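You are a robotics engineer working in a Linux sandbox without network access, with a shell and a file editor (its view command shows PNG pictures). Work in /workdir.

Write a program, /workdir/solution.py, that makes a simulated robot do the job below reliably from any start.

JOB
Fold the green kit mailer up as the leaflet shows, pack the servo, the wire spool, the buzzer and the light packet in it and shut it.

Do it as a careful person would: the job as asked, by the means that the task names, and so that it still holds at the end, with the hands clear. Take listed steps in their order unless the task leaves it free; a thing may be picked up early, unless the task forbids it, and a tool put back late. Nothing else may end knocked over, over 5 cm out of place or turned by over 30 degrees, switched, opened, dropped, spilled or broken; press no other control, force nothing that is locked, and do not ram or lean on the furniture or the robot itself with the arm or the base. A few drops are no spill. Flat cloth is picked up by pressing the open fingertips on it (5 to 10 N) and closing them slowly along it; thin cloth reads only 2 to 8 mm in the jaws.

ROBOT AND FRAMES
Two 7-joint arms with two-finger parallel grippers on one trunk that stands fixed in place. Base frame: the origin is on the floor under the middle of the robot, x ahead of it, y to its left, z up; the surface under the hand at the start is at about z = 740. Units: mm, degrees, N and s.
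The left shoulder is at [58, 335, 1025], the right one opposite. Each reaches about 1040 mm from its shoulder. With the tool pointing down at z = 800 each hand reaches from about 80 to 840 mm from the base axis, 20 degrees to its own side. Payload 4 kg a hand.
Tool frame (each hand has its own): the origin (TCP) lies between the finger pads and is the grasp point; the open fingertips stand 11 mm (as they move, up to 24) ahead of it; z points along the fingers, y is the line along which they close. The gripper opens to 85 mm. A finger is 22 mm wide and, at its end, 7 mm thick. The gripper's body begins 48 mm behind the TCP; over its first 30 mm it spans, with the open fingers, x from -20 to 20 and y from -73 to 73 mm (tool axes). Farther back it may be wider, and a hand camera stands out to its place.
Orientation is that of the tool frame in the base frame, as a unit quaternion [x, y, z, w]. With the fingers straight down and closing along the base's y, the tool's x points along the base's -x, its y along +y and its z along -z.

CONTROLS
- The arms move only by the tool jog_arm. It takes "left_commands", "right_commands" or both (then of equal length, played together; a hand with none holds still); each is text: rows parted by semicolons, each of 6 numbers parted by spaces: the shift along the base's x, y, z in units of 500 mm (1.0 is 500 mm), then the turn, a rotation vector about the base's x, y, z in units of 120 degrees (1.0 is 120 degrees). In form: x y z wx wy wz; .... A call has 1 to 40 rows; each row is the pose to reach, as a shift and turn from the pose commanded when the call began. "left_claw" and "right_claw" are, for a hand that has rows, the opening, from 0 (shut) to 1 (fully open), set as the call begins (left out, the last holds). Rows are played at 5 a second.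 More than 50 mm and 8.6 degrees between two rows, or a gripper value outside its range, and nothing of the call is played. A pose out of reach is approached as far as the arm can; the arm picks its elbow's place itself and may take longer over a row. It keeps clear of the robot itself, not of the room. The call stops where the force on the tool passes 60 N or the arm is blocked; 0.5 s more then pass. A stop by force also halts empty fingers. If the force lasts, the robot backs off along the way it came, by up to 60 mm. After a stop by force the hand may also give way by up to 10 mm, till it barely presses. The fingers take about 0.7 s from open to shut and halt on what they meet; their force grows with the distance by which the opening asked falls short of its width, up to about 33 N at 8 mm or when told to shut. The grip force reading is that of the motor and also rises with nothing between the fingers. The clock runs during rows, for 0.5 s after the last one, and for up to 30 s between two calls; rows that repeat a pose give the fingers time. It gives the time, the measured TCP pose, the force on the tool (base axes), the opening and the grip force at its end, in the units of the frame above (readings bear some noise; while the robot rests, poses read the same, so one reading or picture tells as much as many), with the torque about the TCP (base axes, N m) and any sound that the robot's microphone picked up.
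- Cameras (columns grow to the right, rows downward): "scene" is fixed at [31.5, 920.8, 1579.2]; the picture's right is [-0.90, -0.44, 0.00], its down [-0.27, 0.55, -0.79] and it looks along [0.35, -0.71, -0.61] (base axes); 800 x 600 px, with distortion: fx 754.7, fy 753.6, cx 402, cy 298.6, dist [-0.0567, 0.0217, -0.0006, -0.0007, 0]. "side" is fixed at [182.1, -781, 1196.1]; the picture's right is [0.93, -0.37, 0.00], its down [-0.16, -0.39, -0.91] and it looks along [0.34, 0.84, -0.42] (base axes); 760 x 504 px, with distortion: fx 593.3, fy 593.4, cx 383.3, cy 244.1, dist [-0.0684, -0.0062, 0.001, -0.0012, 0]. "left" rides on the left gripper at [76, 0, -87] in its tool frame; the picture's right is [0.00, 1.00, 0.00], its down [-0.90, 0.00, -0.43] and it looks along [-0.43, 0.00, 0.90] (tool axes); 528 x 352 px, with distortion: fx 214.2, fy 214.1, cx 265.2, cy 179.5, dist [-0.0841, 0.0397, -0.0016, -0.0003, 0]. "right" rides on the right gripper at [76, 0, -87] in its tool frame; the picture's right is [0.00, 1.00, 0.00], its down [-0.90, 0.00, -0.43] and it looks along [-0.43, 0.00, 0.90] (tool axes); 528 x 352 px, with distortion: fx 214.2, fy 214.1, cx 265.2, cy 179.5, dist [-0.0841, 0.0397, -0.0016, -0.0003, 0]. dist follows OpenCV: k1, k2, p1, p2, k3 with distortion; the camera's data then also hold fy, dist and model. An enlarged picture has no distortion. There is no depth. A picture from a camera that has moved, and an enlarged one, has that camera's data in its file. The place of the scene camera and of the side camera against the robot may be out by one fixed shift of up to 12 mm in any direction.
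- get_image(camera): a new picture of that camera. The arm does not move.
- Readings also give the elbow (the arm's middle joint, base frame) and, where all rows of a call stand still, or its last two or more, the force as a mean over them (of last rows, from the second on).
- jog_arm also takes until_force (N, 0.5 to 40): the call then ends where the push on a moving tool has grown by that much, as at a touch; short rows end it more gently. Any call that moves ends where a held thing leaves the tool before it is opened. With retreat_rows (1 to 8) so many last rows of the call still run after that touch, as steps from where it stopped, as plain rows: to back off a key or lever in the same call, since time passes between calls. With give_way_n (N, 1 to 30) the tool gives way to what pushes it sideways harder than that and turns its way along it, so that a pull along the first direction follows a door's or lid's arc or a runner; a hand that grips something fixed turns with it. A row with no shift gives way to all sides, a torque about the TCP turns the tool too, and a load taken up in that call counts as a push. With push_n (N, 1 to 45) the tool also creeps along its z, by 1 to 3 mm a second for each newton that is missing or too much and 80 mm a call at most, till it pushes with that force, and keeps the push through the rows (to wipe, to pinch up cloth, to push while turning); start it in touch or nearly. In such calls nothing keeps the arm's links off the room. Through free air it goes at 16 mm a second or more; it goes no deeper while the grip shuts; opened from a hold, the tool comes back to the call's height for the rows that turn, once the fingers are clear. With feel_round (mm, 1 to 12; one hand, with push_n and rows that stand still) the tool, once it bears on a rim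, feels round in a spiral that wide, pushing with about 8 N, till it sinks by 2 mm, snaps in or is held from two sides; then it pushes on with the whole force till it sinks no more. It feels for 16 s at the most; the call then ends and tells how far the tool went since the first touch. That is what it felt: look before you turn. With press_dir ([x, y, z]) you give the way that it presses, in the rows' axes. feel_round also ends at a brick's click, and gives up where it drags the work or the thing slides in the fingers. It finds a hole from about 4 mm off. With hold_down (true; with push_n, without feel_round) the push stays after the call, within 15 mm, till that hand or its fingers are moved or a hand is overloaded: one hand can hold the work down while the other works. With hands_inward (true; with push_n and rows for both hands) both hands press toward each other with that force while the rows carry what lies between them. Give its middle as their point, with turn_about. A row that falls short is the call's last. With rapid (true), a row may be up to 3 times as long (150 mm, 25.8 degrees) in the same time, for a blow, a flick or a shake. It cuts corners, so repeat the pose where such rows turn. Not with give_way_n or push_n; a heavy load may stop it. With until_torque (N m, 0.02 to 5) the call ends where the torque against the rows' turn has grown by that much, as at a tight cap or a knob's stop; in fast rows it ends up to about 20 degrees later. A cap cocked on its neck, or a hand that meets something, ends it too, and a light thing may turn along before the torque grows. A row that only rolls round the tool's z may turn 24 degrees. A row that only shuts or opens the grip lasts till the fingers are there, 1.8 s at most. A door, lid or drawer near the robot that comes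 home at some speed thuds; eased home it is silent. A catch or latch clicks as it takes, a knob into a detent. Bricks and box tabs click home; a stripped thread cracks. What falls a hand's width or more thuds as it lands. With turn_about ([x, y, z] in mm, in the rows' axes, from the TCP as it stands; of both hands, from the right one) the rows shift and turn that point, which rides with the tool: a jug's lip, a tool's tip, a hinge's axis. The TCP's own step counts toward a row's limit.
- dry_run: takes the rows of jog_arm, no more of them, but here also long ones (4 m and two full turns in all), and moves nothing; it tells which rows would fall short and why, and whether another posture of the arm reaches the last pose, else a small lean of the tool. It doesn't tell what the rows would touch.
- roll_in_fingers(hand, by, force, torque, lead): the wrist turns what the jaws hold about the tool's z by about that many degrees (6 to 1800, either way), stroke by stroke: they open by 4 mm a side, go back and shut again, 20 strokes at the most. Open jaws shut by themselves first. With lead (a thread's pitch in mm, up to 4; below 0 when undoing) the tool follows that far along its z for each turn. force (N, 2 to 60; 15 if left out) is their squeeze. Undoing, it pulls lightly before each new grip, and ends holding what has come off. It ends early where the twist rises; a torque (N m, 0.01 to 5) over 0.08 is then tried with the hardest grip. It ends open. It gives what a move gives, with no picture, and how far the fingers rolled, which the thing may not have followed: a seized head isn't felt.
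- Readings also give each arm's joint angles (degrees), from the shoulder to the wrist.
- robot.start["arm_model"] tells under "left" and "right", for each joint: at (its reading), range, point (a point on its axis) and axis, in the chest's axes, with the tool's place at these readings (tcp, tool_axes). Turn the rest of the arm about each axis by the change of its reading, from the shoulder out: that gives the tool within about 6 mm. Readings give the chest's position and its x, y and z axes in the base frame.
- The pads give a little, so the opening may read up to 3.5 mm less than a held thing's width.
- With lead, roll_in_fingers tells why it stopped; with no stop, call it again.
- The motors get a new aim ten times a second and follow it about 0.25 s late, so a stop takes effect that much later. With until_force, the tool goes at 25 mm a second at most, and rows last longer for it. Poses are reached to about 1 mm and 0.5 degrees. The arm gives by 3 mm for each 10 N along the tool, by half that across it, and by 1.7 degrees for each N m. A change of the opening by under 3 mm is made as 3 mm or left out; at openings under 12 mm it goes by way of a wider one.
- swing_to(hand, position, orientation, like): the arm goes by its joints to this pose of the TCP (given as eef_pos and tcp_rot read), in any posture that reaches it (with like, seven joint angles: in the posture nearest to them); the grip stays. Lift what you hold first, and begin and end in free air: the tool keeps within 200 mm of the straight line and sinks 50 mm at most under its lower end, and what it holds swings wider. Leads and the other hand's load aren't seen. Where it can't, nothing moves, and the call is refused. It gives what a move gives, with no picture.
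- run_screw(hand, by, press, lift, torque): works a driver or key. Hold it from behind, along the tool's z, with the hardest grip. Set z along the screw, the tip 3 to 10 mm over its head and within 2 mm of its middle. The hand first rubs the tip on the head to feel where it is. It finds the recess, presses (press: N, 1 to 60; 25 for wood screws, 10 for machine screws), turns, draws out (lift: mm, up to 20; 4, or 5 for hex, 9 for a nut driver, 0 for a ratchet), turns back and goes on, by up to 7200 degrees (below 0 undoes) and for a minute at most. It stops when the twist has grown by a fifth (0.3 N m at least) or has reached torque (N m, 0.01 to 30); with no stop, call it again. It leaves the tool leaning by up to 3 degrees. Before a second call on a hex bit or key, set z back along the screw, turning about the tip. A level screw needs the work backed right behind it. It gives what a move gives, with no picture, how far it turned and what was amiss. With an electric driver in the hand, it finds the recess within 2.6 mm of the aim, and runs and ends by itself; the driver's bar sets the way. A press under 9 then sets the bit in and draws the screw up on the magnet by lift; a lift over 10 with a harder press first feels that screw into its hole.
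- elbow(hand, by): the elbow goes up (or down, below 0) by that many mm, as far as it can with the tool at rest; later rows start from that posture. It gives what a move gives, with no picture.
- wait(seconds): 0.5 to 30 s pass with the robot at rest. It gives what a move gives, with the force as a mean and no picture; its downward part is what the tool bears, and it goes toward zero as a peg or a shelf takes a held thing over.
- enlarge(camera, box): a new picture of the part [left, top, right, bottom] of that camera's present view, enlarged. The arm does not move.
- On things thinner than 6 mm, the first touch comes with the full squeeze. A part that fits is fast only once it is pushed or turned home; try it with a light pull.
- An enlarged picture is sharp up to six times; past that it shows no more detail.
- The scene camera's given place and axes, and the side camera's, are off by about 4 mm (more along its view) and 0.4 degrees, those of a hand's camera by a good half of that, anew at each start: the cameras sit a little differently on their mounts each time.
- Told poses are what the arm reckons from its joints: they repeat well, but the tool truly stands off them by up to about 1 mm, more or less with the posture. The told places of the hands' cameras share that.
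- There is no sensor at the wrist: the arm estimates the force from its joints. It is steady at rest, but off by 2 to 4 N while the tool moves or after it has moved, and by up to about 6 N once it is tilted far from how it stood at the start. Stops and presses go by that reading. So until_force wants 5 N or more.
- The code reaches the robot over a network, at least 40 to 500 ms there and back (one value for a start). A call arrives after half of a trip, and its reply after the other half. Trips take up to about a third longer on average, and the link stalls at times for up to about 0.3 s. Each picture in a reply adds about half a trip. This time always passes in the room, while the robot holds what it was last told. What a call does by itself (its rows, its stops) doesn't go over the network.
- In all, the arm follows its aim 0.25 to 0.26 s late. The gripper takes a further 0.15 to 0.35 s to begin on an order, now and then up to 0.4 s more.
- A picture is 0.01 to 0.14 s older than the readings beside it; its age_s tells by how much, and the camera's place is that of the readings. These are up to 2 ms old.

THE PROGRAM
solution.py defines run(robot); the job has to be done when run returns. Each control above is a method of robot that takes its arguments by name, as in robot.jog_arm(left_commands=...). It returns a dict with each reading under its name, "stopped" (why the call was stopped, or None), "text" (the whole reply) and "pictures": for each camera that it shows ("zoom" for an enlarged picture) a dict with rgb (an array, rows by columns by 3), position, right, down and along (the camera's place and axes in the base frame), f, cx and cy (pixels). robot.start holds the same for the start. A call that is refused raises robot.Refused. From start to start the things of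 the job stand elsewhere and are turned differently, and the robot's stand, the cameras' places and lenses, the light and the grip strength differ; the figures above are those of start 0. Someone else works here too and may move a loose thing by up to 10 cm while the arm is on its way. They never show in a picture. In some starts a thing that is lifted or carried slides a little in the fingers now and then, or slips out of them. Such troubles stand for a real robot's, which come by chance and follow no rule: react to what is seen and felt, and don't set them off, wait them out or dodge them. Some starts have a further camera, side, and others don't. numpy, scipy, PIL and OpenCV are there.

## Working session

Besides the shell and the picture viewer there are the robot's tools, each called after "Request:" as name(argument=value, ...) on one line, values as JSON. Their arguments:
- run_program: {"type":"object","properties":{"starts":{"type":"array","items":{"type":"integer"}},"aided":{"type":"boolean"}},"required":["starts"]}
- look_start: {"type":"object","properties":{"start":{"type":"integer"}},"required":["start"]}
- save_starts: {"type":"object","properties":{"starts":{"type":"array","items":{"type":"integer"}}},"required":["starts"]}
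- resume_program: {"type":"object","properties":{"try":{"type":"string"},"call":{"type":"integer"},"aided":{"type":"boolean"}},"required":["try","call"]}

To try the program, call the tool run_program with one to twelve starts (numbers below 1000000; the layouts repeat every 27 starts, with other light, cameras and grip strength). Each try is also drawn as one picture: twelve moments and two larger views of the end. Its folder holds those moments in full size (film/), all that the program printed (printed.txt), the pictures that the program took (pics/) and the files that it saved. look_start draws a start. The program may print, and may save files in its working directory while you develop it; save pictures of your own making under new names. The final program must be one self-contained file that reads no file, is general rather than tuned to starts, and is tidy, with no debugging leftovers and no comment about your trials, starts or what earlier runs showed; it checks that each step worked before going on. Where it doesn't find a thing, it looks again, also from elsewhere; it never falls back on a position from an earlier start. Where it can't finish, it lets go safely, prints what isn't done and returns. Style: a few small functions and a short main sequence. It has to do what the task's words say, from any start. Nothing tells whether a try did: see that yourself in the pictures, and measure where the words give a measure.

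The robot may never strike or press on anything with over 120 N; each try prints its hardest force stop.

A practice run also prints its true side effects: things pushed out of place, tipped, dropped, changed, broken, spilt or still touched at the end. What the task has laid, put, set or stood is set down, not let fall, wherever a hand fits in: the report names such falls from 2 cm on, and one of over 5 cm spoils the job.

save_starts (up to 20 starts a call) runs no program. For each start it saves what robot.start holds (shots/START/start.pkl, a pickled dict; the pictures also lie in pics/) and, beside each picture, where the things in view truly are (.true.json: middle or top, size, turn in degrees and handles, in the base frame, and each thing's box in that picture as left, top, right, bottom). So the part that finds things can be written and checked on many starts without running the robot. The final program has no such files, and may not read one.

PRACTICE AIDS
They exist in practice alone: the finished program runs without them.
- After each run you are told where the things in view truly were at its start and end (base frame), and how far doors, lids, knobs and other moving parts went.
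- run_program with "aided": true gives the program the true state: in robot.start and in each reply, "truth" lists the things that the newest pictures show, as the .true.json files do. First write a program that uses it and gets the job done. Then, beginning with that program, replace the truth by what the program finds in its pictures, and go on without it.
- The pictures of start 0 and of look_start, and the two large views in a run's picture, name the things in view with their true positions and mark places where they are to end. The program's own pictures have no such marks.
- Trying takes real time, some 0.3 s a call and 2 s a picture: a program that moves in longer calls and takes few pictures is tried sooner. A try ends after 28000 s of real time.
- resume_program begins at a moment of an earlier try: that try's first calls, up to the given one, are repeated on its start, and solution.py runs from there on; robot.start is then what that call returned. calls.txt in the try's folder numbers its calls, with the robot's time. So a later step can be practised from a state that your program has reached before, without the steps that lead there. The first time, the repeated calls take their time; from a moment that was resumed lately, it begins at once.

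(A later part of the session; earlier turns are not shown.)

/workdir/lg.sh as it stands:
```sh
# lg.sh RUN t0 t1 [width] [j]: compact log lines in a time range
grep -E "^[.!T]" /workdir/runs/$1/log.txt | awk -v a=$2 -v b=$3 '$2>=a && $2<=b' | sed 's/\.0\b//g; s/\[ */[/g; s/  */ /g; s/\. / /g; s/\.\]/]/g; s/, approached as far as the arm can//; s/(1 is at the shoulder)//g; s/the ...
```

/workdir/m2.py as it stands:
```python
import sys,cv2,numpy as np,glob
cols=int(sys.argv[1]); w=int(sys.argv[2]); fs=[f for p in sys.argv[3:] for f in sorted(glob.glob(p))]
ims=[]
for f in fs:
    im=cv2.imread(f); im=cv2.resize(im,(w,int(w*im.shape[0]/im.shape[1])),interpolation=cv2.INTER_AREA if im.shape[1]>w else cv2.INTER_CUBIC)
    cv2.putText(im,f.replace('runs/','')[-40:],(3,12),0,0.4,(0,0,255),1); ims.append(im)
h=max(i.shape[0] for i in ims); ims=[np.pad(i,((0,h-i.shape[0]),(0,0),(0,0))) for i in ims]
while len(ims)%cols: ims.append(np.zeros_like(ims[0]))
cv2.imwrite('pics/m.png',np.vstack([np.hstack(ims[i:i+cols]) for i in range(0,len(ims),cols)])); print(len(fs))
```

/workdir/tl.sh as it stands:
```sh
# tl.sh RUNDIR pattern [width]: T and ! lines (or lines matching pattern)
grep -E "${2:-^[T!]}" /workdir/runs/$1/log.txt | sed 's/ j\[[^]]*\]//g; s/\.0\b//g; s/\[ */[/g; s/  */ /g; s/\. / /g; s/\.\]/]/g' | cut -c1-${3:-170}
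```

Request:
run_program(starts=[30,33,36,37,42,43,52,13], aided=true)

```text
start 30: the program ran to its end; ended at 974 s after 375 calls; force stops 0; side effects: none; picture: runs/049_start30/film.png
truly, at the start (base frame, mm): green kit mailer middle [353.0, -69.0, 741.0], turned -78.0 degrees; servo middle [443.0, 199.0, 749.0], turned 46.0 degrees; green kit mailer inside top [357.0, -68.0, 743.0], turned -78.0 degrees; wire spool middle [573.0, 167.0, 750.0], turned -162.0 degrees; buzzer middle [468.0, -345.0, 748.0], turned -88.0 degrees; light packet middle [287.0, -415.0, 749.0], turned 111.0 degrees; green kit mailer left lid wing middle [500.0, 76.0, 741.0], turned to 0.0 degrees (shut 90.0, open 0.0); green kit mailer left back ear middle [412.0, 67.0, 741.0], turned to 0.0 degrees (shut 90.0, open 0.0); green kit mailer lid middle [523.0, -32.0, 741.0], turned to -0.0 degrees (shut 90.0, open 0.0); green kit mailer tuck flap middle [604.0, -14.0, 741.0], turned to -0.0 degrees (shut 90.0, open 0.0); green kit mailer left wall top middle [318.0, 92.0, 741.0], turned to 0.0 degrees (shut 90.0, open 0.0); green kit mailer left inner wall middle [310.0, 126.0, 741.0], turned to 0.0 degrees (shut 90.0, open 0.0); green kit mailer right inner wall middle [395.0, -263.0, 741.0], turned to 0.0 degrees (shut 90.0, open 0.0); green kit mailer left outer wall middle [325.0, 58.0, 741.0], turned to -0.0 degrees (shut 90.0, open 0.0); green kit mailer back wall middle [439.0, -50.0, 741.0], turned to -0.0 degrees (shut 90.0, open 0.0); green kit mailer right wall top middle [388.0, -230.0, 741.0], turned to 0.0 degrees (shut 90.0, open 0.0)
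truly, at the end (base frame, mm): green kit mailer middle [455.0, -6.0, 741.0], turned -90.0 degrees; servo middle [482.0, -39.0, 752.0], turned -91.0 degrees; green kit mailer inside top [459.0, -6.0, 743.0], turned -90.0 degrees; wire spool middle [481.0, 24.0, 753.0], turned -159.0 degrees; buzzer middle [434.0, 40.0, 751.0], turned -85.0 degrees; light packet middle [433.0, -28.0, 752.0], turned 90.0 degrees; green kit mailer left wall top middle [455.0, 89.0, 804.0], turned to 93.7 degrees (shut 90.0, open 0.0); green kit mailer right wall top middle [456.0, -102.0, 805.0], turned to 84.2 degrees (shut 90.0, open 0.0); green kit mailer left outer wall middle [455.0, 92.0, 773.0], turned to 89.6 degrees (shut 90.0, open 0.0); green kit mailer right outer wall middle [456.0, -105.0, 773.0], turned to 89.6 degrees (shut 90.0, open 0.0); green kit mailer left front ear middle [423.0, 88.0, 772.0], turned to 89.5 degrees (shut 90.0, open 0.0); green kit mailer left inner wall middle [455.0, 85.0, 773.0], turned to 85.6 degrees (shut 90.0, open 0.0); green kit mailer left lid wing middle [456.0, 80.0, 779.0], turned to 91.2 degrees (shut 90.0, open 0.0); green kit mailer right front ear middle [424.0, -102.0, 772.0], turned to 89.5 degrees (shut 90.0, open 0.0); green kit mailer right inner wall middle [456.0, -98.0, 774.0], turned to 95.2 degrees (shut 90.0, open 0.0); green kit mailer left back ear middle [486.0, 89.0, 771.0], turned to 89.5 degrees (shut 90.0, open 0.0)
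truly, parts that move: green kit mailer left lid wing turns from 90 (shut) to 0 (open) degrees: 0 at the start, 0 to 157.2 on the way, 91.2 at the end; green kit mailer left back ear turns from 90 (shut) to 0 (open) degrees: 0 at the start, -69.1 to 144.3 on the way, 89.5 at the end; green kit mailer lid turns from 90 (shut) to 0 (open) degrees: -0 at the start, -12.5 to 91.2 on the way, 91.2 at the end; green kit mailer tuck flap turns from 90 (shut) to 0 (open) degrees: -0 at the start, -0.3 to 112.2 on the way, 88.4 at the end; green kit mailer left wall top turns from 90 (shut) to 0 (open) degrees: 0 at the start, -0.6 to 99.2 on the way, 93.7 at the end; green kit mailer left inner wall turns from 90 (shut) to 0 (open) degrees: 0 at the start, 0 to 98.9 on the way, 85.6 at the end; green kit mailer right inner wall turns from 90 (shut) to 0 (open) degrees: 0 at the start, 0 to 109.9 on the way, 95.2 at the end; green kit mailer left outer wall turns from 90 (shut) to 0 (open) degrees: -0 at the start, -0.1 to 90.4 on the way, 89.6 at the end
Trouble: the fingers missed the wire spool
The mailer is folded, packed and shut.

start 33: the program ran to its end; ended at 828 s after 317 calls; force stops 1, the hardest at 60 N; side effects: none; picture: runs/049_start33/film.png
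truly, at the start (base frame, mm): green kit mailer middle [449.0, 10.0, 741.0], turned -116.0 degrees; servo middle [594.0, 272.0, 749.0], turned -177.0 degrees; green kit mailer inside top [453.0, 8.0, 743.0], turned -116.0 degrees; wire spool middle [617.0, 391.0, 750.0], turned 46.0 degrees; buzzer middle [611.0, -266.0, 748.0], turned 90.0 degrees; light packet middle [374.0, -277.0, 749.0], turned -44.0 degrees; green kit mailer left inner wall middle [536.0, 189.0, 741.0], turned to 0.0 degrees (shut 90.0, open 0.0); green kit mailer left wall top middle [521.0, 158.0, 741.0], turned to 0.0 degrees (shut 90.0, open 0.0); green kit mailer left outer wall middle [506.0, 126.0, 741.0], turned to -0.0 degrees (shut 90.0, open 0.0); green kit mailer left front ear middle [424.0, 155.0, 741.0], turned to -0.0 degrees (shut 90.0, open 0.0); green kit mailer right lid wing middle [559.0, -166.0, 741.0], turned to 0.0 degrees (shut 90.0, open 0.0); green kit mailer right back ear middle [475.0, -136.0, 741.0], turned to 0.0 degrees (shut 90.0, open 0.0); green kit mailer left back ear middle [580.0, 80.0, 741.0], turned to 0.0 degrees (shut 90.0, open 0.0); green kit mailer right wall top middle [377.0, -139.0, 741.0], turned to 0.0 degrees (shut 90.0, open 0.0); green kit mailer right inner wall middle [362.0, -170.0, 741.0], turned to 0.0 degrees (shut 90.0, open 0.0); green kit mailer right outer wall middle [393.0, -107.0, 741.0], turned to -0.0 degrees (shut 90.0, open 0.0)
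truly, at the end (base frame, mm): green kit mailer middle [453.0, -1.0, 741.0], turned -92.0 degrees; servo middle [481.0, -37.0, 752.0], turned 90.0 degrees; green kit mailer inside top [457.0, -1.0, 743.0], turned -92.0 degrees; wire spool middle [480.0, 25.0, 753.0], turned 43.0 degrees; buzzer middle [431.0, 35.0, 751.0], turned 90.0 degrees; light packet middle [499.0, -355.0, 749.0], turned 90.0 degrees; green kit mailer right lid wing middle [507.0, -114.0, 860.0], turned to -0.0 degrees (shut 90.0, open 0.0); green kit mailer left lid wing middle [515.0, 107.0, 860.0], turned to -0.0 degrees (shut 90.0, open 0.0); green kit mailer right wall top middle [450.0, -97.0, 804.0], turned to 92.8 degrees (shut 90.0, open 0.0); green kit mailer left wall top middle [457.0, 94.0, 804.0], turned to 91.8 degrees (shut 90.0, open 0.0); green kit mailer right outer wall middle [450.0, -100.0, 773.0], turned to 89.6 degrees (shut 90.0, open 0.0); green kit mailer left outer wall middle [457.0, 97.0, 773.0], turned to 89.6 degrees (shut 90.0, open 0.0); green kit mailer right front ear middle [418.0, -95.0, 772.0], turned to 89.5 degrees (shut 90.0, open 0.0); green kit mailer left front ear middle [425.0, 95.0, 772.0], turned to 89.5 degrees (shut 90.0, open 0.0); green kit mailer right inner wall middle [450.0, -93.0, 773.0], turned to 86.5 degrees (shut 90.0, open 0.0); green kit mailer left inner wall middle [456.0, 90.0, 773.0], turned to 87.6 degrees (shut 90.0, open 0.0)
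truly, parts that move: green kit mailer left inner wall turns from 90 (shut) to 0 (open) degrees: 0 at the start, 0 to 110.5 on the way, 87.6 at the end; green kit mailer left wall top turns from 90 (shut) to 0 (open) degrees: 0 at the start, -0.5 to 98.8 on the way, 91.8 at the end; green kit mailer left outer wall turns from 90 (shut) to 0 (open) degrees: -0 at the start, -0.1 to 90.4 on the way, 89.6 at the end; green kit mailer left front ear turns from 90 (shut) to 0 (open) degrees: -0 at the start, -52 to 144.9 on the way, 89.5 at the end; green kit mailer right lid wing turns from 90 (shut) to 0 (open) degrees: 0 at the start, 0 to 7.6 on the way, -0 at the end; green kit mailer right back ear turns from 90 (shut) to 0 (open) degrees: 0 at the start, -63.6 to 144 on the way, 89.5 at the end; green kit mailer left back ear turns from 90 (shut) to 0 (open) degrees: 0 at the start, -63.6 to 141.4 on the way, 89.5 at the end; green kit mailer right wall top turns from 90 (shut) to 0 (open) degrees: 0 at the start, -0.4 to 93.8 on the way, 92.8 at the end
Trouble: the hand was stopped: stopped in row 3 (right hand): the force on the tool passed its limit at 60 N (the readings are from after the stop); the commanded pose is now the measured one
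Trouble: the buzzer cannot be gripped where it lies
Trouble: the buzzer cannot be gripped where it lies
Trouble: the buzzer cannot be gripped where it lies
Not done: pack the buzzer; pack the light packet; bend the left wing; bend the right wing; bend the tuck flap; shut the lid

start 36: the program ran to its end; ended at 855 s after 376 calls; force stops 0; side effects: none; picture: runs/049_start36/film.png
truly, at the start (base frame, mm): green kit mailer middle [452.0, -46.0, 741.0], turned -65.0 degrees; servo middle [556.0, 279.0, 749.0], turned -121.0 degrees; green kit mailer inside top [456.0, -44.0, 743.0], turned -65.0 degrees; wire spool middle [466.0, 256.0, 750.0], turned 56.0 degrees; buzzer middle [662.0, -185.0, 748.0], turned 149.0 degrees; light packet middle [395.0, -298.0, 749.0], turned 77.0 degrees; green kit mailer right inner wall middle [536.0, -226.0, 741.0], turned to 0.0 degrees (shut 90.0, open 0.0); green kit mailer right wall top middle [522.0, -195.0, 741.0], turned to 0.0 degrees (shut 90.0, open 0.0); green kit mailer right front ear middle [424.0, -191.0, 741.0], turned to -0.0 degrees (shut 90.0, open 0.0); green kit mailer right outer wall middle [507.0, -164.0, 741.0], turned to -0.0 degrees (shut 90.0, open 0.0); green kit mailer left lid wing middle [564.0, 128.0, 741.0], turned to 0.0 degrees (shut 90.0, open 0.0); green kit mailer left back ear middle [480.0, 100.0, 741.0], turned to 0.0 degrees (shut 90.0, open 0.0); green kit mailer right back ear middle [581.0, -118.0, 741.0], turned to 0.0 degrees (shut 90.0, open 0.0); green kit mailer front wall middle [373.0, -83.0, 741.0], turned to 0.0 degrees (shut 90.0, open 0.0); green kit mailer left inner wall middle [368.0, 135.0, 741.0], turned to 0.0 degrees (shut 90.0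, open 0.0); green kit mailer left wall top middle [383.0, 104.0, 741.0], turned to 0.0 degrees (shut 90.0, open 0.0)
truly, at the end (base frame, mm): green kit mailer middle [444.0, 22.0, 741.0], turned -94.0 degrees; servo middle [472.0, -15.0, 752.0], turned 86.0 degrees; green kit mailer inside top [448.0, 22.0, 743.0], turned -94.0 degrees; wire spool middle [474.0, 47.0, 753.0], turned 53.0 degrees; buzzer middle [422.0, 58.0, 751.0], turned -121.0 degrees; light packet middle [500.0, -394.0, 749.0], turned 89.0 degrees; green kit mailer left lid wing middle [509.0, 128.0, 860.0], turned to 0.0 degrees (shut 90.0, open 0.0); green kit mailer right lid wing middle [494.0, -92.0, 860.0], turned to 0.0 degrees (shut 90.0, open 0.0); green kit mailer left wall top middle [451.0, 117.0, 804.0], turned to 93.6 degrees (shut 90.0, open 0.0); green kit mailer right wall top middle [438.0, -73.0, 805.0], turned to 85.1 degrees (shut 90.0, open 0.0); green kit mailer left outer wall middle [451.0, 120.0, 773.0], turned to 89.6 degrees (shut 90.0, open 0.0); green kit mailer left front ear middle [419.0, 119.0, 771.0], turned to 89.5 degrees (shut 90.0, open 0.0); green kit mailer left inner wall middle [450.0, 113.0, 773.0], turned to 85.7 degrees (shut 90.0, open 0.0); green kit mailer right outer wall middle [438.0, -76.0, 773.0], turned to 89.6 degrees (shut 90.0, open 0.0); green kit mailer left back ear middle [482.0, 115.0, 772.0], turned to 89.5 degrees (shut 90.0, open 0.0); green kit mailer right inner wall middle [438.0, -69.0, 774.0], turned to 94.2 degrees (shut 90.0, open 0.0)
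truly, parts that move: green kit mailer right inner wall turns from 90 (shut) to 0 (open) degrees: 0 at the start, 0 to 109.9 on the way, 94.2 at the end; green kit mailer right wall top turns from 90 (shut) to 0 (open) degrees: 0 at the start, -0.3 to 89.4 on the way, 85.1 at the end; green kit mailer right front ear turns from 90 (shut) to 0 (open) degrees: -0 at the start, -55.7 to 143.6 on the way, 89.5 at the end; green kit mailer right outer wall turns from 90 (shut) to 0 (open) degrees: -0 at the start, -0.1 to 90.4 on the way, 89.6 at the end; green kit mailer left lid wing turns from 90 (shut) to 0 (open) degrees: 0 at the start, 0 to 0.1 on the way, 0 at the end; green kit mailer left back ear turns from 90 (shut) to 0 (open) degrees: 0 at the start, -65.5 to 144.9 on the way, 89.5 at the end; green kit mailer right back ear turns from 90 (shut) to 0 (open) degrees: 0 at the start, -65.5 to 142.6 on the way, 89.5 at the end; green kit mailer front wall turns from 90 (shut) to 0 (open) degrees: 0 at the start, 0 to 154.1 on the way, 90.4 at the end
Trouble: the servo slipped
Trouble: a panel could not be lifted off the table
Trouble: the buzzer slipped
Trouble: the fingers missed the buzzer
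Trouble: the fingers missed the buzzer
Not done: pack the buzzer; pack the light packet; bend the left wing; bend the right wing; bend the tuck flap; shut the lid

start 37: the program ran to its end; ended at 962 s after 385 calls; force stops 0; side effects: none; picture: runs/049_start37/film.png
truly, at the start (base frame, mm): green kit mailer middle [435.0, 109.0, 741.0], turned -83.0 degrees; servo middle [545.0, 367.0, 749.0], turned -69.0 degrees; green kit mailer inside top [439.0, 110.0, 743.0], turned -83.0 degrees; wire spool middle [637.0, 439.0, 750.0], turned 120.0 degrees; buzzer middle [600.0, -152.0, 748.0], turned 13.0 degrees; light packet middle [700.0, -192.0, 749.0], turned -94.0 degrees; green kit mailer right inner wall middle [458.0, -89.0, 741.0], turned to 0.0 degrees (shut 90.0, open 0.0); green kit mailer right wall top middle [454.0, -55.0, 741.0], turned to 0.0 degrees (shut 90.0, open 0.0); green kit mailer right outer wall middle [450.0, -20.0, 741.0], turned to -0.0 degrees (shut 90.0, open 0.0); green kit mailer right front ear middle [362.0, -20.0, 741.0], turned to -0.0 degrees (shut 90.0, open 0.0); green kit mailer right back ear middle [534.0, 0.0, 741.0], turned to 0.0 degrees (shut 90.0, open 0.0); green kit mailer left inner wall middle [412.0, 307.0, 741.0], turned to 0.0 degrees (shut 90.0, open 0.0); green kit mailer left wall top middle [415.0, 273.0, 741.0], turned to 0.0 degrees (shut 90.0, open 0.0); green kit mailer right lid wing middle [621.0, 20.0, 741.0], turned to 0.0 degrees (shut 90.0, open 0.0); green kit mailer left back ear middle [507.0, 238.0, 741.0], turned to 0.0 degrees (shut 90.0, open 0.0); green kit mailer front wall middle [347.0, 99.0, 741.0], turned to 0.0 degrees (shut 90.0, open 0.0)
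truly, at the end (base frame, mm): green kit mailer middle [452.0, -8.0, 742.0], turned -90.0 degrees; servo middle [480.0, -40.0, 752.0], turned -91.0 degrees; green kit mailer inside top [456.0, -7.0, 743.0], turned -90.0 degrees; wire spool middle [480.0, 22.0, 753.0], turned 120.0 degrees; buzzer middle [430.0, 39.0, 752.0], turned 10.0 degrees; light packet middle [426.0, -30.0, 752.0], turned -89.0 degrees; green kit mailer left wall top middle [452.0, 88.0, 804.0], turned to 95.0 degrees (shut 90.0, open 0.0); green kit mailer right wall top middle [453.0, -103.0, 805.0], turned to 90.1 degrees (shut 90.0, open 0.0); green kit mailer left outer wall middle [452.0, 91.0, 773.0], turned to 89.6 degrees (shut 90.0, open 0.0); green kit mailer right outer wall middle [453.0, -106.0, 773.0], turned to 89.6 degrees (shut 90.0, open 0.0); green kit mailer left front ear middle [420.0, 87.0, 772.0], turned to 89.5 degrees (shut 90.0, open 0.0); green kit mailer left inner wall middle [452.0, 84.0, 773.0], turned to 85.4 degrees (shut 90.0, open 0.0); green kit mailer left lid wing middle [453.0, 79.0, 779.0], turned to 91.6 degrees (shut 90.0, open 0.0); green kit mailer right front ear middle [421.0, -103.0, 772.0], turned to 89.5 degrees (shut 90.0, open 0.0); green kit mailer right inner wall middle [453.0, -99.0, 774.0], turned to 89.2 degrees (shut 90.0, open 0.0); green kit mailer right lid wing middle [454.0, -94.0, 779.0], turned to 92.0 degrees (shut 90.0, open 0.0)
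truly, parts that move: green kit mailer right inner wall turns from 90 (shut) to 0 (open) degrees: 0 at the start, 0 to 110.7 on the way, 89.2 at the end; green kit mailer right wall top turns from 90 (shut) to 0 (open) degrees: 0 at the start, -0.4 to 91.1 on the way, 90.1 at the end; green kit mailer right outer wall turns from 90 (shut) to 0 (open) degrees: -0 at the start, -0.1 to 90.4 on the way, 89.6 at the end; green kit mailer right front ear turns from 90 (shut) to 0 (open) degrees: -0 at the start, -53.8 to 145.4 on the way, 89.5 at the end; green kit mailer right back ear turns from 90 (shut) to 0 (open) degrees: 0 at the start, -68.5 to 141.9 on the way, 89.5 at the end; green kit mailer left inner wall turns from 90 (shut) to 0 (open) degrees: 0 at the start, 0 to 108 on the way, 85.4 at the end; green kit mailer left wall top turns from 90 (shut) to 0 (open) degrees: 0 at the start, -0.5 to 99.2 on the way, 95 at the end; green kit mailer right lid wing turns from 90 (shut) to 0 (open) degrees: 0 at the start, -0.1 to 158.5 on the way, 92 at the end
Trouble: the servo slipped
The mailer is folded, packed and shut.

start 42: the program ran to its end; ended at 329 s after 148 calls; force stops 0; side effects: none; picture: runs/049_start42/film.png
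truly, at the start (base frame, mm): green kit mailer middle [446.0, 33.0, 741.0], turned -119.0 degrees; servo middle [585.0, 407.0, 749.0], turned -78.0 degrees; green kit mailer inside top [449.0, 31.0, 743.0], turned -119.0 degrees; wire spool middle [697.0, 258.0, 750.0], turned 170.0 degrees; buzzer middle [714.0, -352.0, 748.0], turned 9.0 degrees; light packet middle [372.0, -341.0, 749.0], turned -91.0 degrees; green kit mailer left wall top middle [525.0, 177.0, 741.0], turned to 0.0 degrees (shut 90.0, open 0.0); green kit mailer left outer wall middle [509.0, 147.0, 741.0], turned to -0.0 degrees (shut 90.0, open 0.0); green kit mailer left inner wall middle [542.0, 207.0, 741.0], turned to 0.0 degrees (shut 90.0, open 0.0); green kit mailer left front ear middle [428.0, 180.0, 741.0], turned to -0.0 degrees (shut 90.0, open 0.0); green kit mailer left back ear middle [580.0, 96.0, 741.0], turned to 0.0 degrees (shut 90.0, open 0.0); green kit mailer right back ear middle [463.0, -114.0, 741.0], turned to 0.0 degrees (shut 90.0, open 0.0); green kit mailer right wall top middle [366.0, -111.0, 741.0], turned to 0.0 degrees (shut 90.0, open 0.0); green kit mailer right inner wall middle [349.0, -141.0, 741.0], turned to 0.0 degrees (shut 90.0, open 0.0); green kit mailer right outer wall middle [383.0, -81.0, 741.0], turned to -0.0 degrees (shut 90.0, open 0.0); green kit mailer right lid wing middle [545.0, -148.0, 741.0], turned to 0.0 degrees (shut 90.0, open 0.0)
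truly, at the end (base frame, mm): green kit mailer middle [414.0, -2.0, 742.0], turned -91.0 degrees; servo middle [585.0, 407.0, 749.0], turned -78.0 degrees; green kit mailer inside top [418.0, -2.0, 743.0], turned -91.0 degrees; wire spool middle [697.0, 258.0, 750.0], turned 170.0 degrees; buzzer middle [714.0, -352.0, 748.0], turned 9.0 degrees; light packet middle [372.0, -341.0, 749.0], turned -91.0 degrees; green kit mailer left inner wall middle [416.0, 197.0, 742.0], turned to -0.0 degrees (shut 90.0, open 0.0); green kit mailer right inner wall middle [413.0, -201.0, 742.0], turned to -0.0 degrees (shut 90.0, open 0.0); green kit mailer left wall top middle [416.0, 163.0, 742.0], turned to 0.5 degrees (shut 90.0, open 0.0); green kit mailer right wall top middle [413.0, -167.0, 742.0], turned to 0.5 degrees (shut 90.0, open 0.0); green kit mailer left outer wall middle [416.0, 128.0, 742.0], turned to 0.0 degrees (shut 90.0, open 0.0); green kit mailer right outer wall middle [413.0, -132.0, 742.0], turned to 0.2 degrees (shut 90.0, open 0.0); green kit mailer left front ear middle [329.0, 119.0, 742.0], turned to 0.1 degrees (shut 90.0, open 0.0); green kit mailer right front ear middle [327.0, -121.0, 742.0], turned to 0.0 degrees (shut 90.0, open 0.0); green kit mailer left back ear middle [502.0, 117.0, 742.0], turned to 0.1 degrees (shut 90.0, open 0.0); green kit mailer right back ear middle [500.0, -123.0, 742.0], turned to 0.0 degrees (shut 90.0, open 0.0)
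truly, parts that move: green kit mailer left wall top turns from 90 (shut) to 0 (open) degrees: 0 at the start, 0 to 0.7 on the way, 0.5 at the end; green kit mailer left outer wall turns from 90 (shut) to 0 (open) degrees: -0 at the start, -0.1 to 0.1 on the way, 0 at the end; green kit mailer left inner wall turns from 90 (shut) to 0 (open) degrees: 0 at the start, 0 to 0 on the way, -0 at the end; green kit mailer left front ear turns from 90 (shut) to 0 (open) degrees: -0 at the start, -0 to 0.1 on the way, 0.1 at the end; green kit mailer left back ear turns from 90 (shut) to 0 (open) degrees: 0 at the start, 0 to 0.1 on the way, 0.1 at the end; green kit mailer right back ear turns from 90 (shut) to 0 (open) degrees: 0 at the start, 0 to 0.1 on the way, 0 at the end; green kit mailer right wall top turns from 90 (shut) to 0 (open) degrees: 0 at the start, 0 to 0.7 on the way, 0.5 at the end; green kit mailer right inner wall turns from 90 (shut) to 0 (open) degrees: 0 at the start, 0 to 0 on the way, -0 at the end
Trouble: a panel could not be lifted off the table
Trouble: a panel could not be lifted off the table
Trouble: a panel could not be lifted off the table
Trouble: a panel could not be lifted off the table
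Not done: raise the front wall; raise the back wall; centre the mailer; fold the right ears in; fold the left ears in; raise the left side; raise the right side; roll the right side in; roll the left side in; pack the servo; pack the wire spool; pack the buzzer; pack the light packet; bend the left wing; bend the right wing; bend the tuck flap; shut the lid

start 43: the program ran to its end; ended at 875 s after 369 calls; force stops 0; side effects: none; picture: runs/049_start43/film.png
truly, at the start (base frame, mm): green kit mailer middle [320.0, 157.0, 741.0], turned -80.0 degrees; servo middle [471.0, 472.0, 749.0], turned 153.0 degrees; green kit mailer inside top [324.0, 158.0, 743.0], turned -80.0 degrees; wire spool middle [604.0, 334.0, 750.0], turned 78.0 degrees; buzzer middle [420.0, -128.0, 748.0], turned -170.0 degrees; light packet middle [279.0, -240.0, 749.0], turned -5.0 degrees; green kit mailer left lid wing middle [474.0, 296.0, 741.0], turned to 0.0 degrees (shut 90.0, open 0.0); green kit mailer right inner wall middle [354.0, -39.0, 741.0], turned to 0.0 degrees (shut 90.0, open 0.0); green kit mailer right wall top middle [348.0, -5.0, 741.0], turned to 0.0 degrees (shut 90.0, open 0.0); green kit mailer right outer wall middle [342.0, 29.0, 741.0], turned to -0.0 degrees (shut 90.0, open 0.0); green kit mailer left back ear middle [385.0, 290.0, 741.0], turned to 0.0 degrees (shut 90.0, open 0.0); green kit mailer right back ear middle [426.0, 54.0, 741.0], turned to 0.0 degrees (shut 90.0, open 0.0); green kit mailer right front ear middle [255.0, 24.0, 741.0], turned to -0.0 degrees (shut 90.0, open 0.0); green kit mailer left inner wall middle [287.0, 354.0, 741.0], turned to 0.0 degrees (shut 90.0, open 0.0); green kit mailer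 left wall top middle [292.0, 320.0, 741.0], turned to 0.0 degrees (shut 90.0, open 0.0); green kit mailer left outer wall middle [298.0, 286.0, 741.0], turned to -0.0 degrees (shut 90.0, open 0.0)
truly, at the end (base frame, mm): green kit mailer middle [450.0, -6.0, 741.0], turned -90.0 degrees; servo middle [480.0, -41.0, 752.0], turned 92.0 degrees; green kit mailer inside top [454.0, -6.0, 743.0], turned -90.0 degrees; wire spool middle [477.0, 21.0, 753.0], turned 79.0 degrees; buzzer middle [429.0, 39.0, 751.0], turned -171.0 degrees; green kit mailer right wall top middle [450.0, -101.0, 805.0], turned to 84.0 degrees (shut 90.0, open 0.0); green kit mailer left wall top middle [449.0, 89.0, 804.0], turned to 91.9 degrees (shut 90.0, open 0.0); green kit mailer right outer wall middle [450.0, -105.0, 773.0], turned to 89.6 degrees (shut 90.0, open 0.0); green kit mailer left outer wall middle [449.0, 92.0, 773.0], turned to 89.6 degrees (shut 90.0, open 0.0); green kit mailer right inner wall middle [450.0, -98.0, 774.0], turned to 95.3 degrees (shut 90.0, open 0.0); green kit mailer right front ear middle [418.0, -101.0, 772.0], turned to 89.5 degrees (shut 90.0, open 0.0); green kit mailer right lid wing middle [451.0, -92.0, 779.0], turned to 92.7 degrees (shut 90.0, open 0.0); green kit mailer left front ear middle [417.0, 89.0, 772.0], turned to 89.5 degrees (shut 90.0, open 0.0); green kit mailer right back ear middle [481.0, -101.0, 771.0], turned to 89.5 degrees (shut 90.0, open 0.0); green kit mailer left inner wall middle [449.0, 85.0, 773.0], turned to 87.5 degrees (shut 90.0, open 0.0); green kit mailer left lid wing middle [450.0, 80.0, 779.0], turned to 91.6 degrees (shut 90.0, open 0.0)
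truly, parts that move: green kit mailer left lid wing turns from 90 (shut) to 0 (open) degrees: 0 at the start, 0 to 159.3 on the way, 91.6 at the end; green kit mailer right inner wall turns from 90 (shut) to 0 (open) degrees: 0 at the start, 0 to 111.1 on the way, 95.3 at the end; green kit mailer right wall top turns from 90 (shut) to 0 (open) degrees: 0 at the start, -0.3 to 90.4 on the way, 84 at the end; green kit mailer right outer wall turns from 90 (shut) to 0 (open) degrees: -0 at the start, -0.1 to 90.4 on the way, 89.6 at the end; green kit mailer left back ear turns from 90 (shut) to 0 (open) degrees: 0 at the start, -61.3 to 144.3 on the way, 89.5 at the end; green kit mailer right back ear turns from 90 (shut) to 0 (open) degrees: 0 at the start, -61.3 to 143.3 on the way, 89.5 at the end; green kit mailer right front ear turns from 90 (shut) to 0 (open) degrees: -0 at the start, -56 to 144.8 on the way, 89.5 at the end; green kit mailer left inner wall turns from 90 (shut) to 0 (open) degrees: 0 at the start, 0 to 107.3 on the way, 87.5 at the end
Trouble: the fingers missed the servo
The mailer is folded, packed and shut.

start 52: the program ran to its end; ended at 953 s after 377 calls; force stops 0; side effects: none; picture: runs/049_start52/film.png
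truly, at the start (base frame, mm): green kit mailer middle [422.0, -55.0, 741.0], turned -124.0 degrees; servo middle [569.0, 264.0, 749.0], turned 14.0 degrees; green kit mailer inside top [425.0, -57.0, 743.0], turned -124.0 degrees; wire spool middle [592.0, 187.0, 750.0], turned 178.0 degrees; buzzer middle [451.0, -317.0, 748.0], turned -102.0 degrees; light packet middle [406.0, -520.0, 749.0], turned 150.0 degrees; green kit mailer right lid wing middle [505.0, -244.0, 741.0], turned to 0.0 degrees (shut 90.0, open 0.0); green kit mailer right back ear middle [426.0, -202.0, 741.0], turned to 0.0 degrees (shut 90.0, open 0.0); green kit mailer left inner wall middle [533.0, 110.0, 741.0], turned to 0.0 degrees (shut 90.0, open 0.0); green kit mailer left wall top middle [514.0, 82.0, 741.0], turned to 0.0 degrees (shut 90.0, open 0.0); green kit mailer left outer wall middle [495.0, 53.0, 741.0], turned to -0.0 degrees (shut 90.0, open 0.0); green kit mailer lid middle [566.0, -152.0, 741.0], turned to -0.0 degrees (shut 90.0, open 0.0); green kit mailer left front ear middle [417.0, 93.0, 741.0], turned to -0.0 degrees (shut 90.0, open 0.0); green kit mailer right outer wall middle [349.0, -162.0, 741.0], turned to -0.0 degrees (shut 90.0, open 0.0); green kit mailer right wall top middle [329.0, -191.0, 741.0], turned to 0.0 degrees (shut 90.0, open 0.0); green kit mailer left back ear middle [561.0, -4.0, 741.0], turned to 0.0 degrees (shut 90.0, open 0.0)
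truly, at the end (base frame, mm): green kit mailer middle [452.0, -2.0, 741.0], turned -91.0 degrees; servo middle [479.0, -38.0, 752.0], turned -91.0 degrees; green kit mailer inside top [456.0, -2.0, 743.0], turned -91.0 degrees; wire spool middle [480.0, 26.0, 753.0], turned 176.0 degrees; buzzer middle [431.0, 45.0, 751.0], turned -101.0 degrees; light packet middle [429.0, -23.0, 752.0], turned -92.0 degrees; green kit mailer right wall top middle [450.0, -97.0, 804.0], turned to 91.1 degrees (shut 90.0, open 0.0); green kit mailer left wall top middle [454.0, 93.0, 804.0], turned to 93.2 degrees (shut 90.0, open 0.0); green kit mailer right outer wall middle [450.0, -101.0, 773.0], turned to 89.6 degrees (shut 90.0, open 0.0); green kit mailer left outer wall middle [454.0, 96.0, 773.0], turned to 89.6 degrees (shut 90.0, open 0.0); green kit mailer right front ear middle [418.0, -97.0, 772.0], turned to 89.5 degrees (shut 90.0, open 0.0); green kit mailer right inner wall middle [450.0, -94.0, 773.0], turned to 88.2 degrees (shut 90.0, open 0.0); green kit mailer right lid wing middle [451.0, -88.0, 779.0], turned to 93.1 degrees (shut 90.0, open 0.0); green kit mailer right back ear middle [481.0, -98.0, 771.0], turned to 89.5 degrees (shut 90.0, open 0.0); green kit mailer left front ear middle [422.0, 93.0, 772.0], turned to 89.5 degrees (shut 90.0, open 0.0); green kit mailer left inner wall middle [454.0, 89.0, 773.0], turned to 86.1 degrees (shut 90.0, open 0.0)
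truly, parts that move: green kit mailer right lid wing turns from 90 (shut) to 0 (open) degrees: 0 at the start, 0 to 161.4 on the way, 93.1 at the end; green kit mailer right back ear turns from 90 (shut) to 0 (open) degrees: 0 at the start, -65.8 to 145.6 on the way, 89.5 at the end; green kit mailer left inner wall turns from 90 (shut) to 0 (open) degrees: 0 at the start, 0 to 109.3 on the way, 86.1 at the end; green kit mailer left wall top turns from 90 (shut) to 0 (open) degrees: 0 at the start, -0.6 to 99.4 on the way, 93.2 at the end; green kit mailer left outer wall turns from 90 (shut) to 0 (open) degrees: -0 at the start, -0.1 to 90.4 on the way, 89.6 at the end; green kit mailer lid turns from 90 (shut) to 0 (open) degrees: -0 at the start, -11.4 to 91.2 on the way, 91.2 at the end; green kit mailer left front ear turns from 90 (shut) to 0 (open) degrees: -0 at the start, -52.3 to 142.8 on the way, 89.5 at the end; green kit mailer right outer wall turns from 90 (shut) to 0 (open) degrees: -0 at the start, -0.1 to 90.4 on the way, 89.6 at the end
Trouble: the fingers missed the buzzer
The mailer is folded, packed and shut.

start 13: the program ran to its end; ended at 867 s after 357 calls; force stops 0; side effects: none; picture: runs/049_start13/film.png
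truly, at the start (base frame, mm): green kit mailer middle [397.0, 135.0, 741.0], turned -55.0 degrees; servo middle [500.0, 412.0, 749.0], turned -111.0 degrees; green kit mailer inside top [400.0, 137.0, 743.0], turned -55.0 degrees; wire spool middle [376.0, 378.0, 750.0], turned 20.0 degrees; buzzer middle [496.0, -224.0, 748.0], turned -34.0 degrees; light packet middle [552.0, -138.0, 749.0], turned -62.0 degrees; green kit mailer right inner wall middle [512.0, -28.0, 741.0], turned to 0.0 degrees (shut 90.0, open 0.0); green kit mailer right wall top middle [492.0, 0.0, 741.0], turned to 0.0 degrees (shut 90.0, open 0.0); green kit mailer right outer wall middle [472.0, 28.0, 741.0], turned to -0.0 degrees (shut 90.0, open 0.0); leaflet middle [750.0, 27.0, 873.0], turned -96.0 degrees; green kit mailer right front ear middle [395.0, -13.0, 741.0], turned to -0.0 degrees (shut 90.0, open 0.0); green kit mailer right back ear middle [537.0, 87.0, 741.0], turned to 0.0 degrees (shut 90.0, open 0.0); green kit mailer left lid wing middle [476.0, 326.0, 741.0], turned to 0.0 degrees (shut 90.0, open 0.0); green kit mailer tuck flap middle [607.0, 283.0, 741.0], turned to -0.0 degrees (shut 90.0, open 0.0); green kit mailer lid middle [539.0, 235.0, 741.0], turned to -0.0 degrees (shut 90.0, open 0.0); green kit mailer left back ear middle [398.0, 283.0, 741.0], turned to 0.0 degrees (shut 90.0, open 0.0)
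truly, at the end (base frame, mm): green kit mailer middle [455.0, -10.0, 741.0], turned -88.0 degrees; servo middle [483.0, -43.0, 752.0], turned -87.0 degrees; green kit mailer inside top [459.0, -10.0, 743.0], turned -88.0 degrees; wire spool middle [483.0, 20.0, 753.0], turned -69.0 degrees; buzzer middle [432.0, 36.0, 751.0], turned -31.0 degrees; light packet middle [434.0, -33.0, 752.0], turned -89.0 degrees; green kit mailer right wall top middle [457.0, -105.0, 805.0], turned to 82.6 degrees (shut 90.0, open 0.0); green kit mailer left wall top middle [452.0, 85.0, 804.0], turned to 94.2 degrees (shut 90.0, open 0.0); green kit mailer left outer wall middle [452.0, 89.0, 773.0], turned to 89.6 degrees (shut 90.0, open 0.0); green kit mailer right outer wall middle [457.0, -108.0, 773.0], turned to 89.6 degrees (shut 90.0, open 0.0); green kit mailer left front ear middle [420.0, 84.0, 772.0], turned to 89.5 degrees (shut 90.0, open 0.0); green kit mailer right front ear middle [425.0, -106.0, 772.0], turned to 89.5 degrees (shut 90.0, open 0.0); green kit mailer right inner wall middle [457.0, -101.0, 774.0], turned to 96.7 degrees (shut 90.0, open 0.0); green kit mailer left inner wall middle [452.0, 82.0, 773.0], turned to 85.2 degrees (shut 90.0, open 0.0); green kit mailer right lid wing middle [458.0, -96.0, 779.0], turned to 91.6 degrees (shut 90.0, open 0.0); green kit mailer left lid wing middle [453.0, 76.0, 779.0], turned to 92.3 degrees (shut 90.0, open 0.0)
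truly, parts that move: green kit mailer right inner wall turns from 90 (shut) to 0 (open) degrees: 0 at the start, 0 to 109.7 on the way, 96.7 at the end; green kit mailer right wall top turns from 90 (shut) to 0 (open) degrees: 0 at the start, -0.2 to 87.8 on the way, 82.6 at the end; green kit mailer right outer wall turns from 90 (shut) to 0 (open) degrees: -0 at the start, -0.1 to 90.4 on the way, 89.6 at the end; green kit mailer right front ear turns from 90 (shut) to 0 (open) degrees: -0 at the start, -54.2 to 144.1 on the way, 89.5 at the end; green kit mailer right back ear turns from 90 (shut) to 0 (open) degrees: 0 at the start, -68.6 to 141.9 on the way, 89.5 at the end; green kit mailer left lid wing turns from 90 (shut) to 0 (open) degrees: 0 at the start, 0 to 160.1 on the way, 92.3 at the end; green kit mailer tuck flap turns from 90 (shut) to 0 (open) degrees: -0 at the start, -0.8 to 112.2 on the way, 88.4 at the end; green kit mailer lid turns from 90 (shut) to 0 (open) degrees: -0 at the start, -11.7 to 91.2 on the way, 91.2 at the end
The mailer is folded, packed and shut.
```

```bash
cd /workdir; ./tl.sh 049_start42 '^[SV!]' 140 | sed -n 7,14p; ./lg.sh 049_start42 66 112 150 j
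```

```text
S 21 call 15 move the light packet aside
S 21 call 15 square the blank
V 44 s012 q0.98 (414.9 -0.7 -0.5) err(0.9 0.3 -0.5)
S 44 call 22 raise the front wall
V 55 s013 q1.00 (414.9 -1 -0.5) err(0.9 -0 -0.5)
! 98 TROUBLE raise_front a panel could not be lifted off the table
! 108 retreat l 49.8 14.7 79 180 0 25 F[1 -1 1] e[-4.3 0.7 -15.8] g85
V 126 s014 q1.00 (414.8 -1.8 -0.5) err(0.8 -0.8 0.5) FW-0
 67 pry r -85.1 25 -12.5 90 -0 -2 F[-31 -1 17] e[-17.1 -0 4.7] g86 j[33 43 -23 115 38 29 5]
 70 pry r -58 25.4 18.2 90 0 -2 F[0 -1 -1] e[0.1 0.4 -0.4] g85 j[28 41 -27 111 35 35 11]
T 70 pried : box 414 -1 yaw 0
 71 pry r -69.9 24.8 43 90 0 -3 F[-1 -2 -2] e[-0.3 -0.2 -0.1] g85 j[28 37 -29 112 32 38 11]
 73 travel r -85.7 25.7 13.4 90 0 -2 F[-1 -1 -1] e[0.3 0.7 -0.4] g85 j[32 40 -26 115 35 32 7]
 75 pry r -85.6 25.1 -12.2 90 0 -2 F[-3 -1 3] e[0.4 0.1 1 ] g85 j[34 42 -22 116 38 28 4]
 77 pry r -85.3 25.1 -12.7 90 -0 -2 F[-34 1 19] e[-18.4 0.1 4.5] g86 j[34 43 -23 115 37 29 5]
 80 pry r -57.7 24.6 17.8 90 0 -2 F[1 -1 -2] e[-0.4 -0.4 -0.2] g85 j[29 41 -27 111 34 35 11]
T 80 pried : box 414 -1 yaw -1
 81 pry r -69.6 25.3 43.3 90 0 -3 F[3 0 0] e[0 0.3 0.2] g85 j[28 37 -29 112 32 38 12]
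 83 travel r -86.2 24.8 13.9 90 -0 -2 F[0 -1 0] e[-0.2 -0.2 0.1] g85 j[31 40 -27 115 36 33 6]
 84 pry r -85.9 24.8 -12.1 90 0 -2 F[-1 -1 5] e[0.1 -0.2 1.1] g85 j[34 43 -23 116 39 28 3]
 86 pry r -85.3 24.7 -12.7 90 -0 -2 F[-33 2 20] e[-19.4 -0.3 4.4] g86 j[33 43 -24 115 38 29 5]
 89 pry r -56.3 24.9 17.6 90 0 -2 F[0 -1 -1] e[0.2 -0.1 0.1] g85 j[28 41 -28 111 35 35 10]
T 89 pried : box 414 -1 yaw -1
 90 pry r -69.8 25 42.6 90 0 -3 F[1 0 -1] e[-0.2 -0 -0.5] g85 j[28 38 -30 112 33 38 11]
 91 travel r -86.5 25.8 13.5 90 -0 -2 F[0 0 -2] e[-0.5 0.8 -0.3] g85 j[32 40 -26 115 36 32 6]
 93 pry r -85.9 24.8 -12.3 90 0 -2 F[0 0 2] e[0.1 -0.2 0.9] g85 j[34 43 -23 116 39 28 4]
 95 pry r -85.4 24.7 -12.7 90 -0 -2 F[-34 2 19] e[-20.5 -0.3 4.6] g86 j[33 43 -24 115 38 29 5]
 97 pry r -56 24.9 16.6 90 0 -2 F[1 0 -2] e[-0.3 -0.1 -0.1] g85 j[28 41 -27 111 35 35 10]
T 97 pried : box 414 -1 yaw -1
 98 pry r -69.5 25.6 42.9 90 0 -3 F[0 -1 -2] e[0 0.6 -0.2] g85 j[28 37 -30 112 33 38 11]
! 98 TROUBLE raise_front a panel could not be lifted off the table
 99 retreat r -69.9 25.5 42.4 90 0 -2 F[0 -1 -1] e[-0.3 -0.1 -0.5] g85 j[28 38 -30 112 33 38 11]
 101 retreat r -75.7 25.3 152.9 90 0 -3 F[0 -1 -3] e[-1.1 -0.2 0.6] g85 j[21 27 -39 105 23 54 19]
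 106 park r -9.8 254.9 159.7 -0 35 -0 F[0 -1 -2] e[0.2 -0.1 -0.3] g85 j[-67 53 -82 116 23 49 159]
 107 retreat l 9 14.5 -5.5 180 -0 24 F[-1 4 31] e[0 -0 0] g86 j[25 60 -14 73 -1 69 -34]
! 108 retreat l 49.8 14.7 79 180 0 25 F[1 -1 1] e[-4.3 0.7 -15.8] g85 j[24 57 -14 60 -2 85 -33]
```

```bash
cd /workdir; t=$(grep -E '^S.*pack the buzzer' runs/049_start33/log.txt | awk '{print $2}'); ./tl.sh 049_start33 '^[SP!T]' 150 | awk -v t=$t '$2>=t-32' | head -24; ./lg.sh 049_start33 $t $((t+34)) 130 | grep -v '^T'
```

```text
P 712 s053 wir 0.98 (617 392 0) err[0 1]
! 715 travel l 139.3 395 59.9 -0 0 -17 F[0 1 1] e[-1.4 -2.7 -1.2] g68
P 715 s054 wir 0.96 (617 392 0) err[0 1]
! 730 carry l 25.3 26 14.2 -0 2 -17 F[0 0 1] e[-0.7 -3 7.5] g56
T 731 wire spool : box 454 -6 yaw -1; ser(27 -36 12); wir(26 25 13); LWT 92; BW 89; LIW 88; LOW 90; LBE 90; FW 89; LFE 90
P 736 s055 wir 0.98 (482 22 0) err[0.6 1 ]
S 744 call 280 pack the buzzer
P 748 s057 buz 0.98 (612 -265 0) err[1 1]
P 751 s058 buz 0.98 (610 -265 0) err[-1 1]
T 766 buzzer : box 453 -1 yaw -2; ser(26 -31 12); wir(24 30 13); buz(-24 39 11); LWT 92; FW 89; LIW 88; LFE 90; LOW 90; LBE 90; BW 89
P 772 s059 buz 0.88 (408 -69 0) err[-22.6 -103.9]
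! 777 CHECK FAILED pack
P 782 s061 buz 0.87 (410 -67 0) err[-21.4 -101.8]
! 782 TROUBLE pack the buzzer cannot be gripped where it lies
P 798 s063 buz 0.88 (410 -67 0) err[-20.9 -102 ]
! 798 TROUBLE pack the buzzer cannot be gripped where it lies
P 815 s065 buz 0.89 (409 -67 0) err[-22 -101.8]
! 815 TROUBLE pack the buzzer cannot be gripped where it lies
 744 park l -10.2 255.5 159.8 0 35 0 F[-2 -1 1] e[0 0 0] g0
 748 travel r 157.6 258.9 130 0 -0 0 F[-1 1 1] e[-0.4 0.7 0 ] g85
 751 travel r 155.1 258 61.8 -0 -1 -4 F[-1 0 0] e[-0.7 -0.1 -0.3] g62
 754 grasp r 157.1 258.5 1.5 -0 -1 -4 F[-1 1 1] e[-0.9 0.4 -0.7] g62
 756 grasp r 157.2 258.6 1.8 -0 -1 -4 F[-1 1 1] e[-0.8 0.5 -0.4] g41
 761 carry r -27.6 -35.8 77.8 0 -0 -4 F[0 1 0] e[-1.2 1.2 -0.2] g41
 763 carry r -25.4 -36.1 4.9 0 -0 -4 F[0 1 1] e[-0.4 0.9 -0.3] g41
 765 carry r -25.5 -36.1 4.9 0 -0 -4 F[0 1 1] e[-0.5 0.9 -0.3] g50
 766 carry r -26.6 -36.1 109.9 0 -0 -4 F[1 2 0] e[-0.2 0.9 -0.1] g50
 772 travel r -45.2 70.4 109.7 90 12 0 F[-1 0 0] e[-0.2 0.4 -0.3] g0
 777 park r -10.4 255.4 159.9 -0 35 -0 F[-1 -1 -2] e[-0.4 0.4 -0.1] g0
! 777 CHECK FAILED pack
```

```bash
cd /workdir; r=runs/049_start42; ls $r | grep -E 'jpg' | head -16 | tr '\n' ' '; python3 m2.py 3 440 $r/s001*.jpg $r/s005*.jpg $r/s011*.jpg $r/s012*.jpg $r/s013*.jpg runs/049_start33/s059*.jpg; ./tl.sh 049_start36 '^[SP!]' 130 | awk '$2>20' | grep -v '^S' | head -40
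```

```text
s001_find_all_l.jpg s002_find_all_r.jpg s003_find_all_l.jpg s004_find_all_r.jpg s005_find_all_l.jpg s006_find_all_r.jpg s007_find_all_l.jpg s008_find_all_r.jpg s009_find_all_l.jpg s010_find_all_r.jpg s011_square_l.jpg s012_square_r.jpg s013_raise_front_r.jpg s014_raise_front_r.jpg s015_raise_front_r.jpg s016_raise_front_r.jpg 6
P 21 s010 ser 0.95 (558 279 240) err[-1 1.8] 1
P 21 s010 wir 0.97 (467 255 0) err[1 -1]
P 21 s010 buz 0.97 (661 -185 0) err[-1 0]
P 21 s010 lig 0.98 (395 -301 78) err[0 -3] 1
P 35 s011 ser 0.96 (557 278 240) err[-2 0.8] 1
P 38 s012 ser 0.95 (557 278 237) err[-2 0.8] -2
! 50 carry l 190.4 378.7 38.1 47 0 -0 F[1 0 -2] e[0 0 0] g25 stopped in row 15 (left hand): the held thing left the tool; the comm
! 53 TROUBLE make_room the servo slipped
P 70 s013 wir 0.97 (466 255 0) err[0 -1]
P 72 s014 wir 0.98 (466 256 0) err[0 0]
P 84 s015 wir 0.97 (470 355 0) err[0 0]
P 88 s016 buz 0.99 (663 -185 0) err[1 0]
P 90 s017 buz 0.98 (663 -185 0) err[1 0]
P 102 s018 buz 0.99 (590 -355 0) err[1 0]
P 105 s019 lig 0.98 (396 -296 78) err[1 2] 1
P 108 s020 lig 0.97 (396 -296 78) err[1 2] 1
P 120 s021 lig 0.97 (501 -397 90) err[1 -3] 1
! 185 TROUBLE raise_front a panel could not be lifted off the table
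! 196 retreat l 50.6 14.8 78.7 180 0 25 F[0 1 0] e[-3.7 0.9 -16.1] g85
! 341 raise_back l -1.2 209.5 53.2 271 8 -0 F[1 -1 0] e[0 0 0] g50 stopped in row 3 (left hand): the held thing left the tool; the
! 560 roll r 2 95.8 28.7 -0 0 -8 F[-1 -1 4] e[1.9 0.3 2.8] g10
! 562 roll r 2.5 95.4 25.5 -0 0 -9 F[-6 3 28] e[2.5 -0.1 14.6] g10 heard: click, click
! 634 roll l 2.2 97.7 12.2 0 0 -8 F[4 1 4] e[2.2 2.2 2.3] g9 heard: click, click
P 663 s052 ser 0.96 (605 319 162) err[0.6 2.7] 1
P 669 s053 ser 0.93 (606 319 162) err[1.6 2.7] 1
P 690 s054 ser 0.95 (483 -34 90) err[5.4 -0.7] 1
P 699 s056 wir 0.97 (470 355 0) err[0 0]
P 701 s057 wir 0.96 (470 355 0) err[0 0]
! 712 carry l 26.6 27.1 14.4 -0 1 -18 F[1 -2 -1] e[0.6 -1.9 7.7] g58
P 719 s058 wir 0.98 (480 24 0) err[0.1 0.5]
P 728 s060 buz 0.99 (590 -355 0) err[1 0]
P 730 s061 buz 0.99 (589 -355 0) err[0 0]
! 738 carry r -25.5 61.8 79.1 -0 0 -4 F[-2 0 1] e[0 0 0] g24 stopped in row 19 (right hand): the held thing left the tool; the com
! 741 TROUBLE pack the buzzer slipped
P 753 s063 buz 0.80 (471 -72 0) err[46.4 54.4]
P 757 s064 buz 0.95 (426 -123 0) err[1.4 2.7]
P 762 s065 buz 0.96 (425 -125 0) err[0.4 0.7]
! 776 carry r 136.7 350.7 67.3 -0 -0 35 F[-1 -2 0] e[0 0 0] g49 right hand out of reach, approached as far as the arm can: row 3 (
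! 778 travel r 134.6 349.9 86.7 -0 -0 34 F[-1 0 1] e[0 0 0] g85 right hand out of reach, approached as far as the arm can: row 1 (
P 778 s066 buz 0.99 (592 -356 0) err[1 -1]
```

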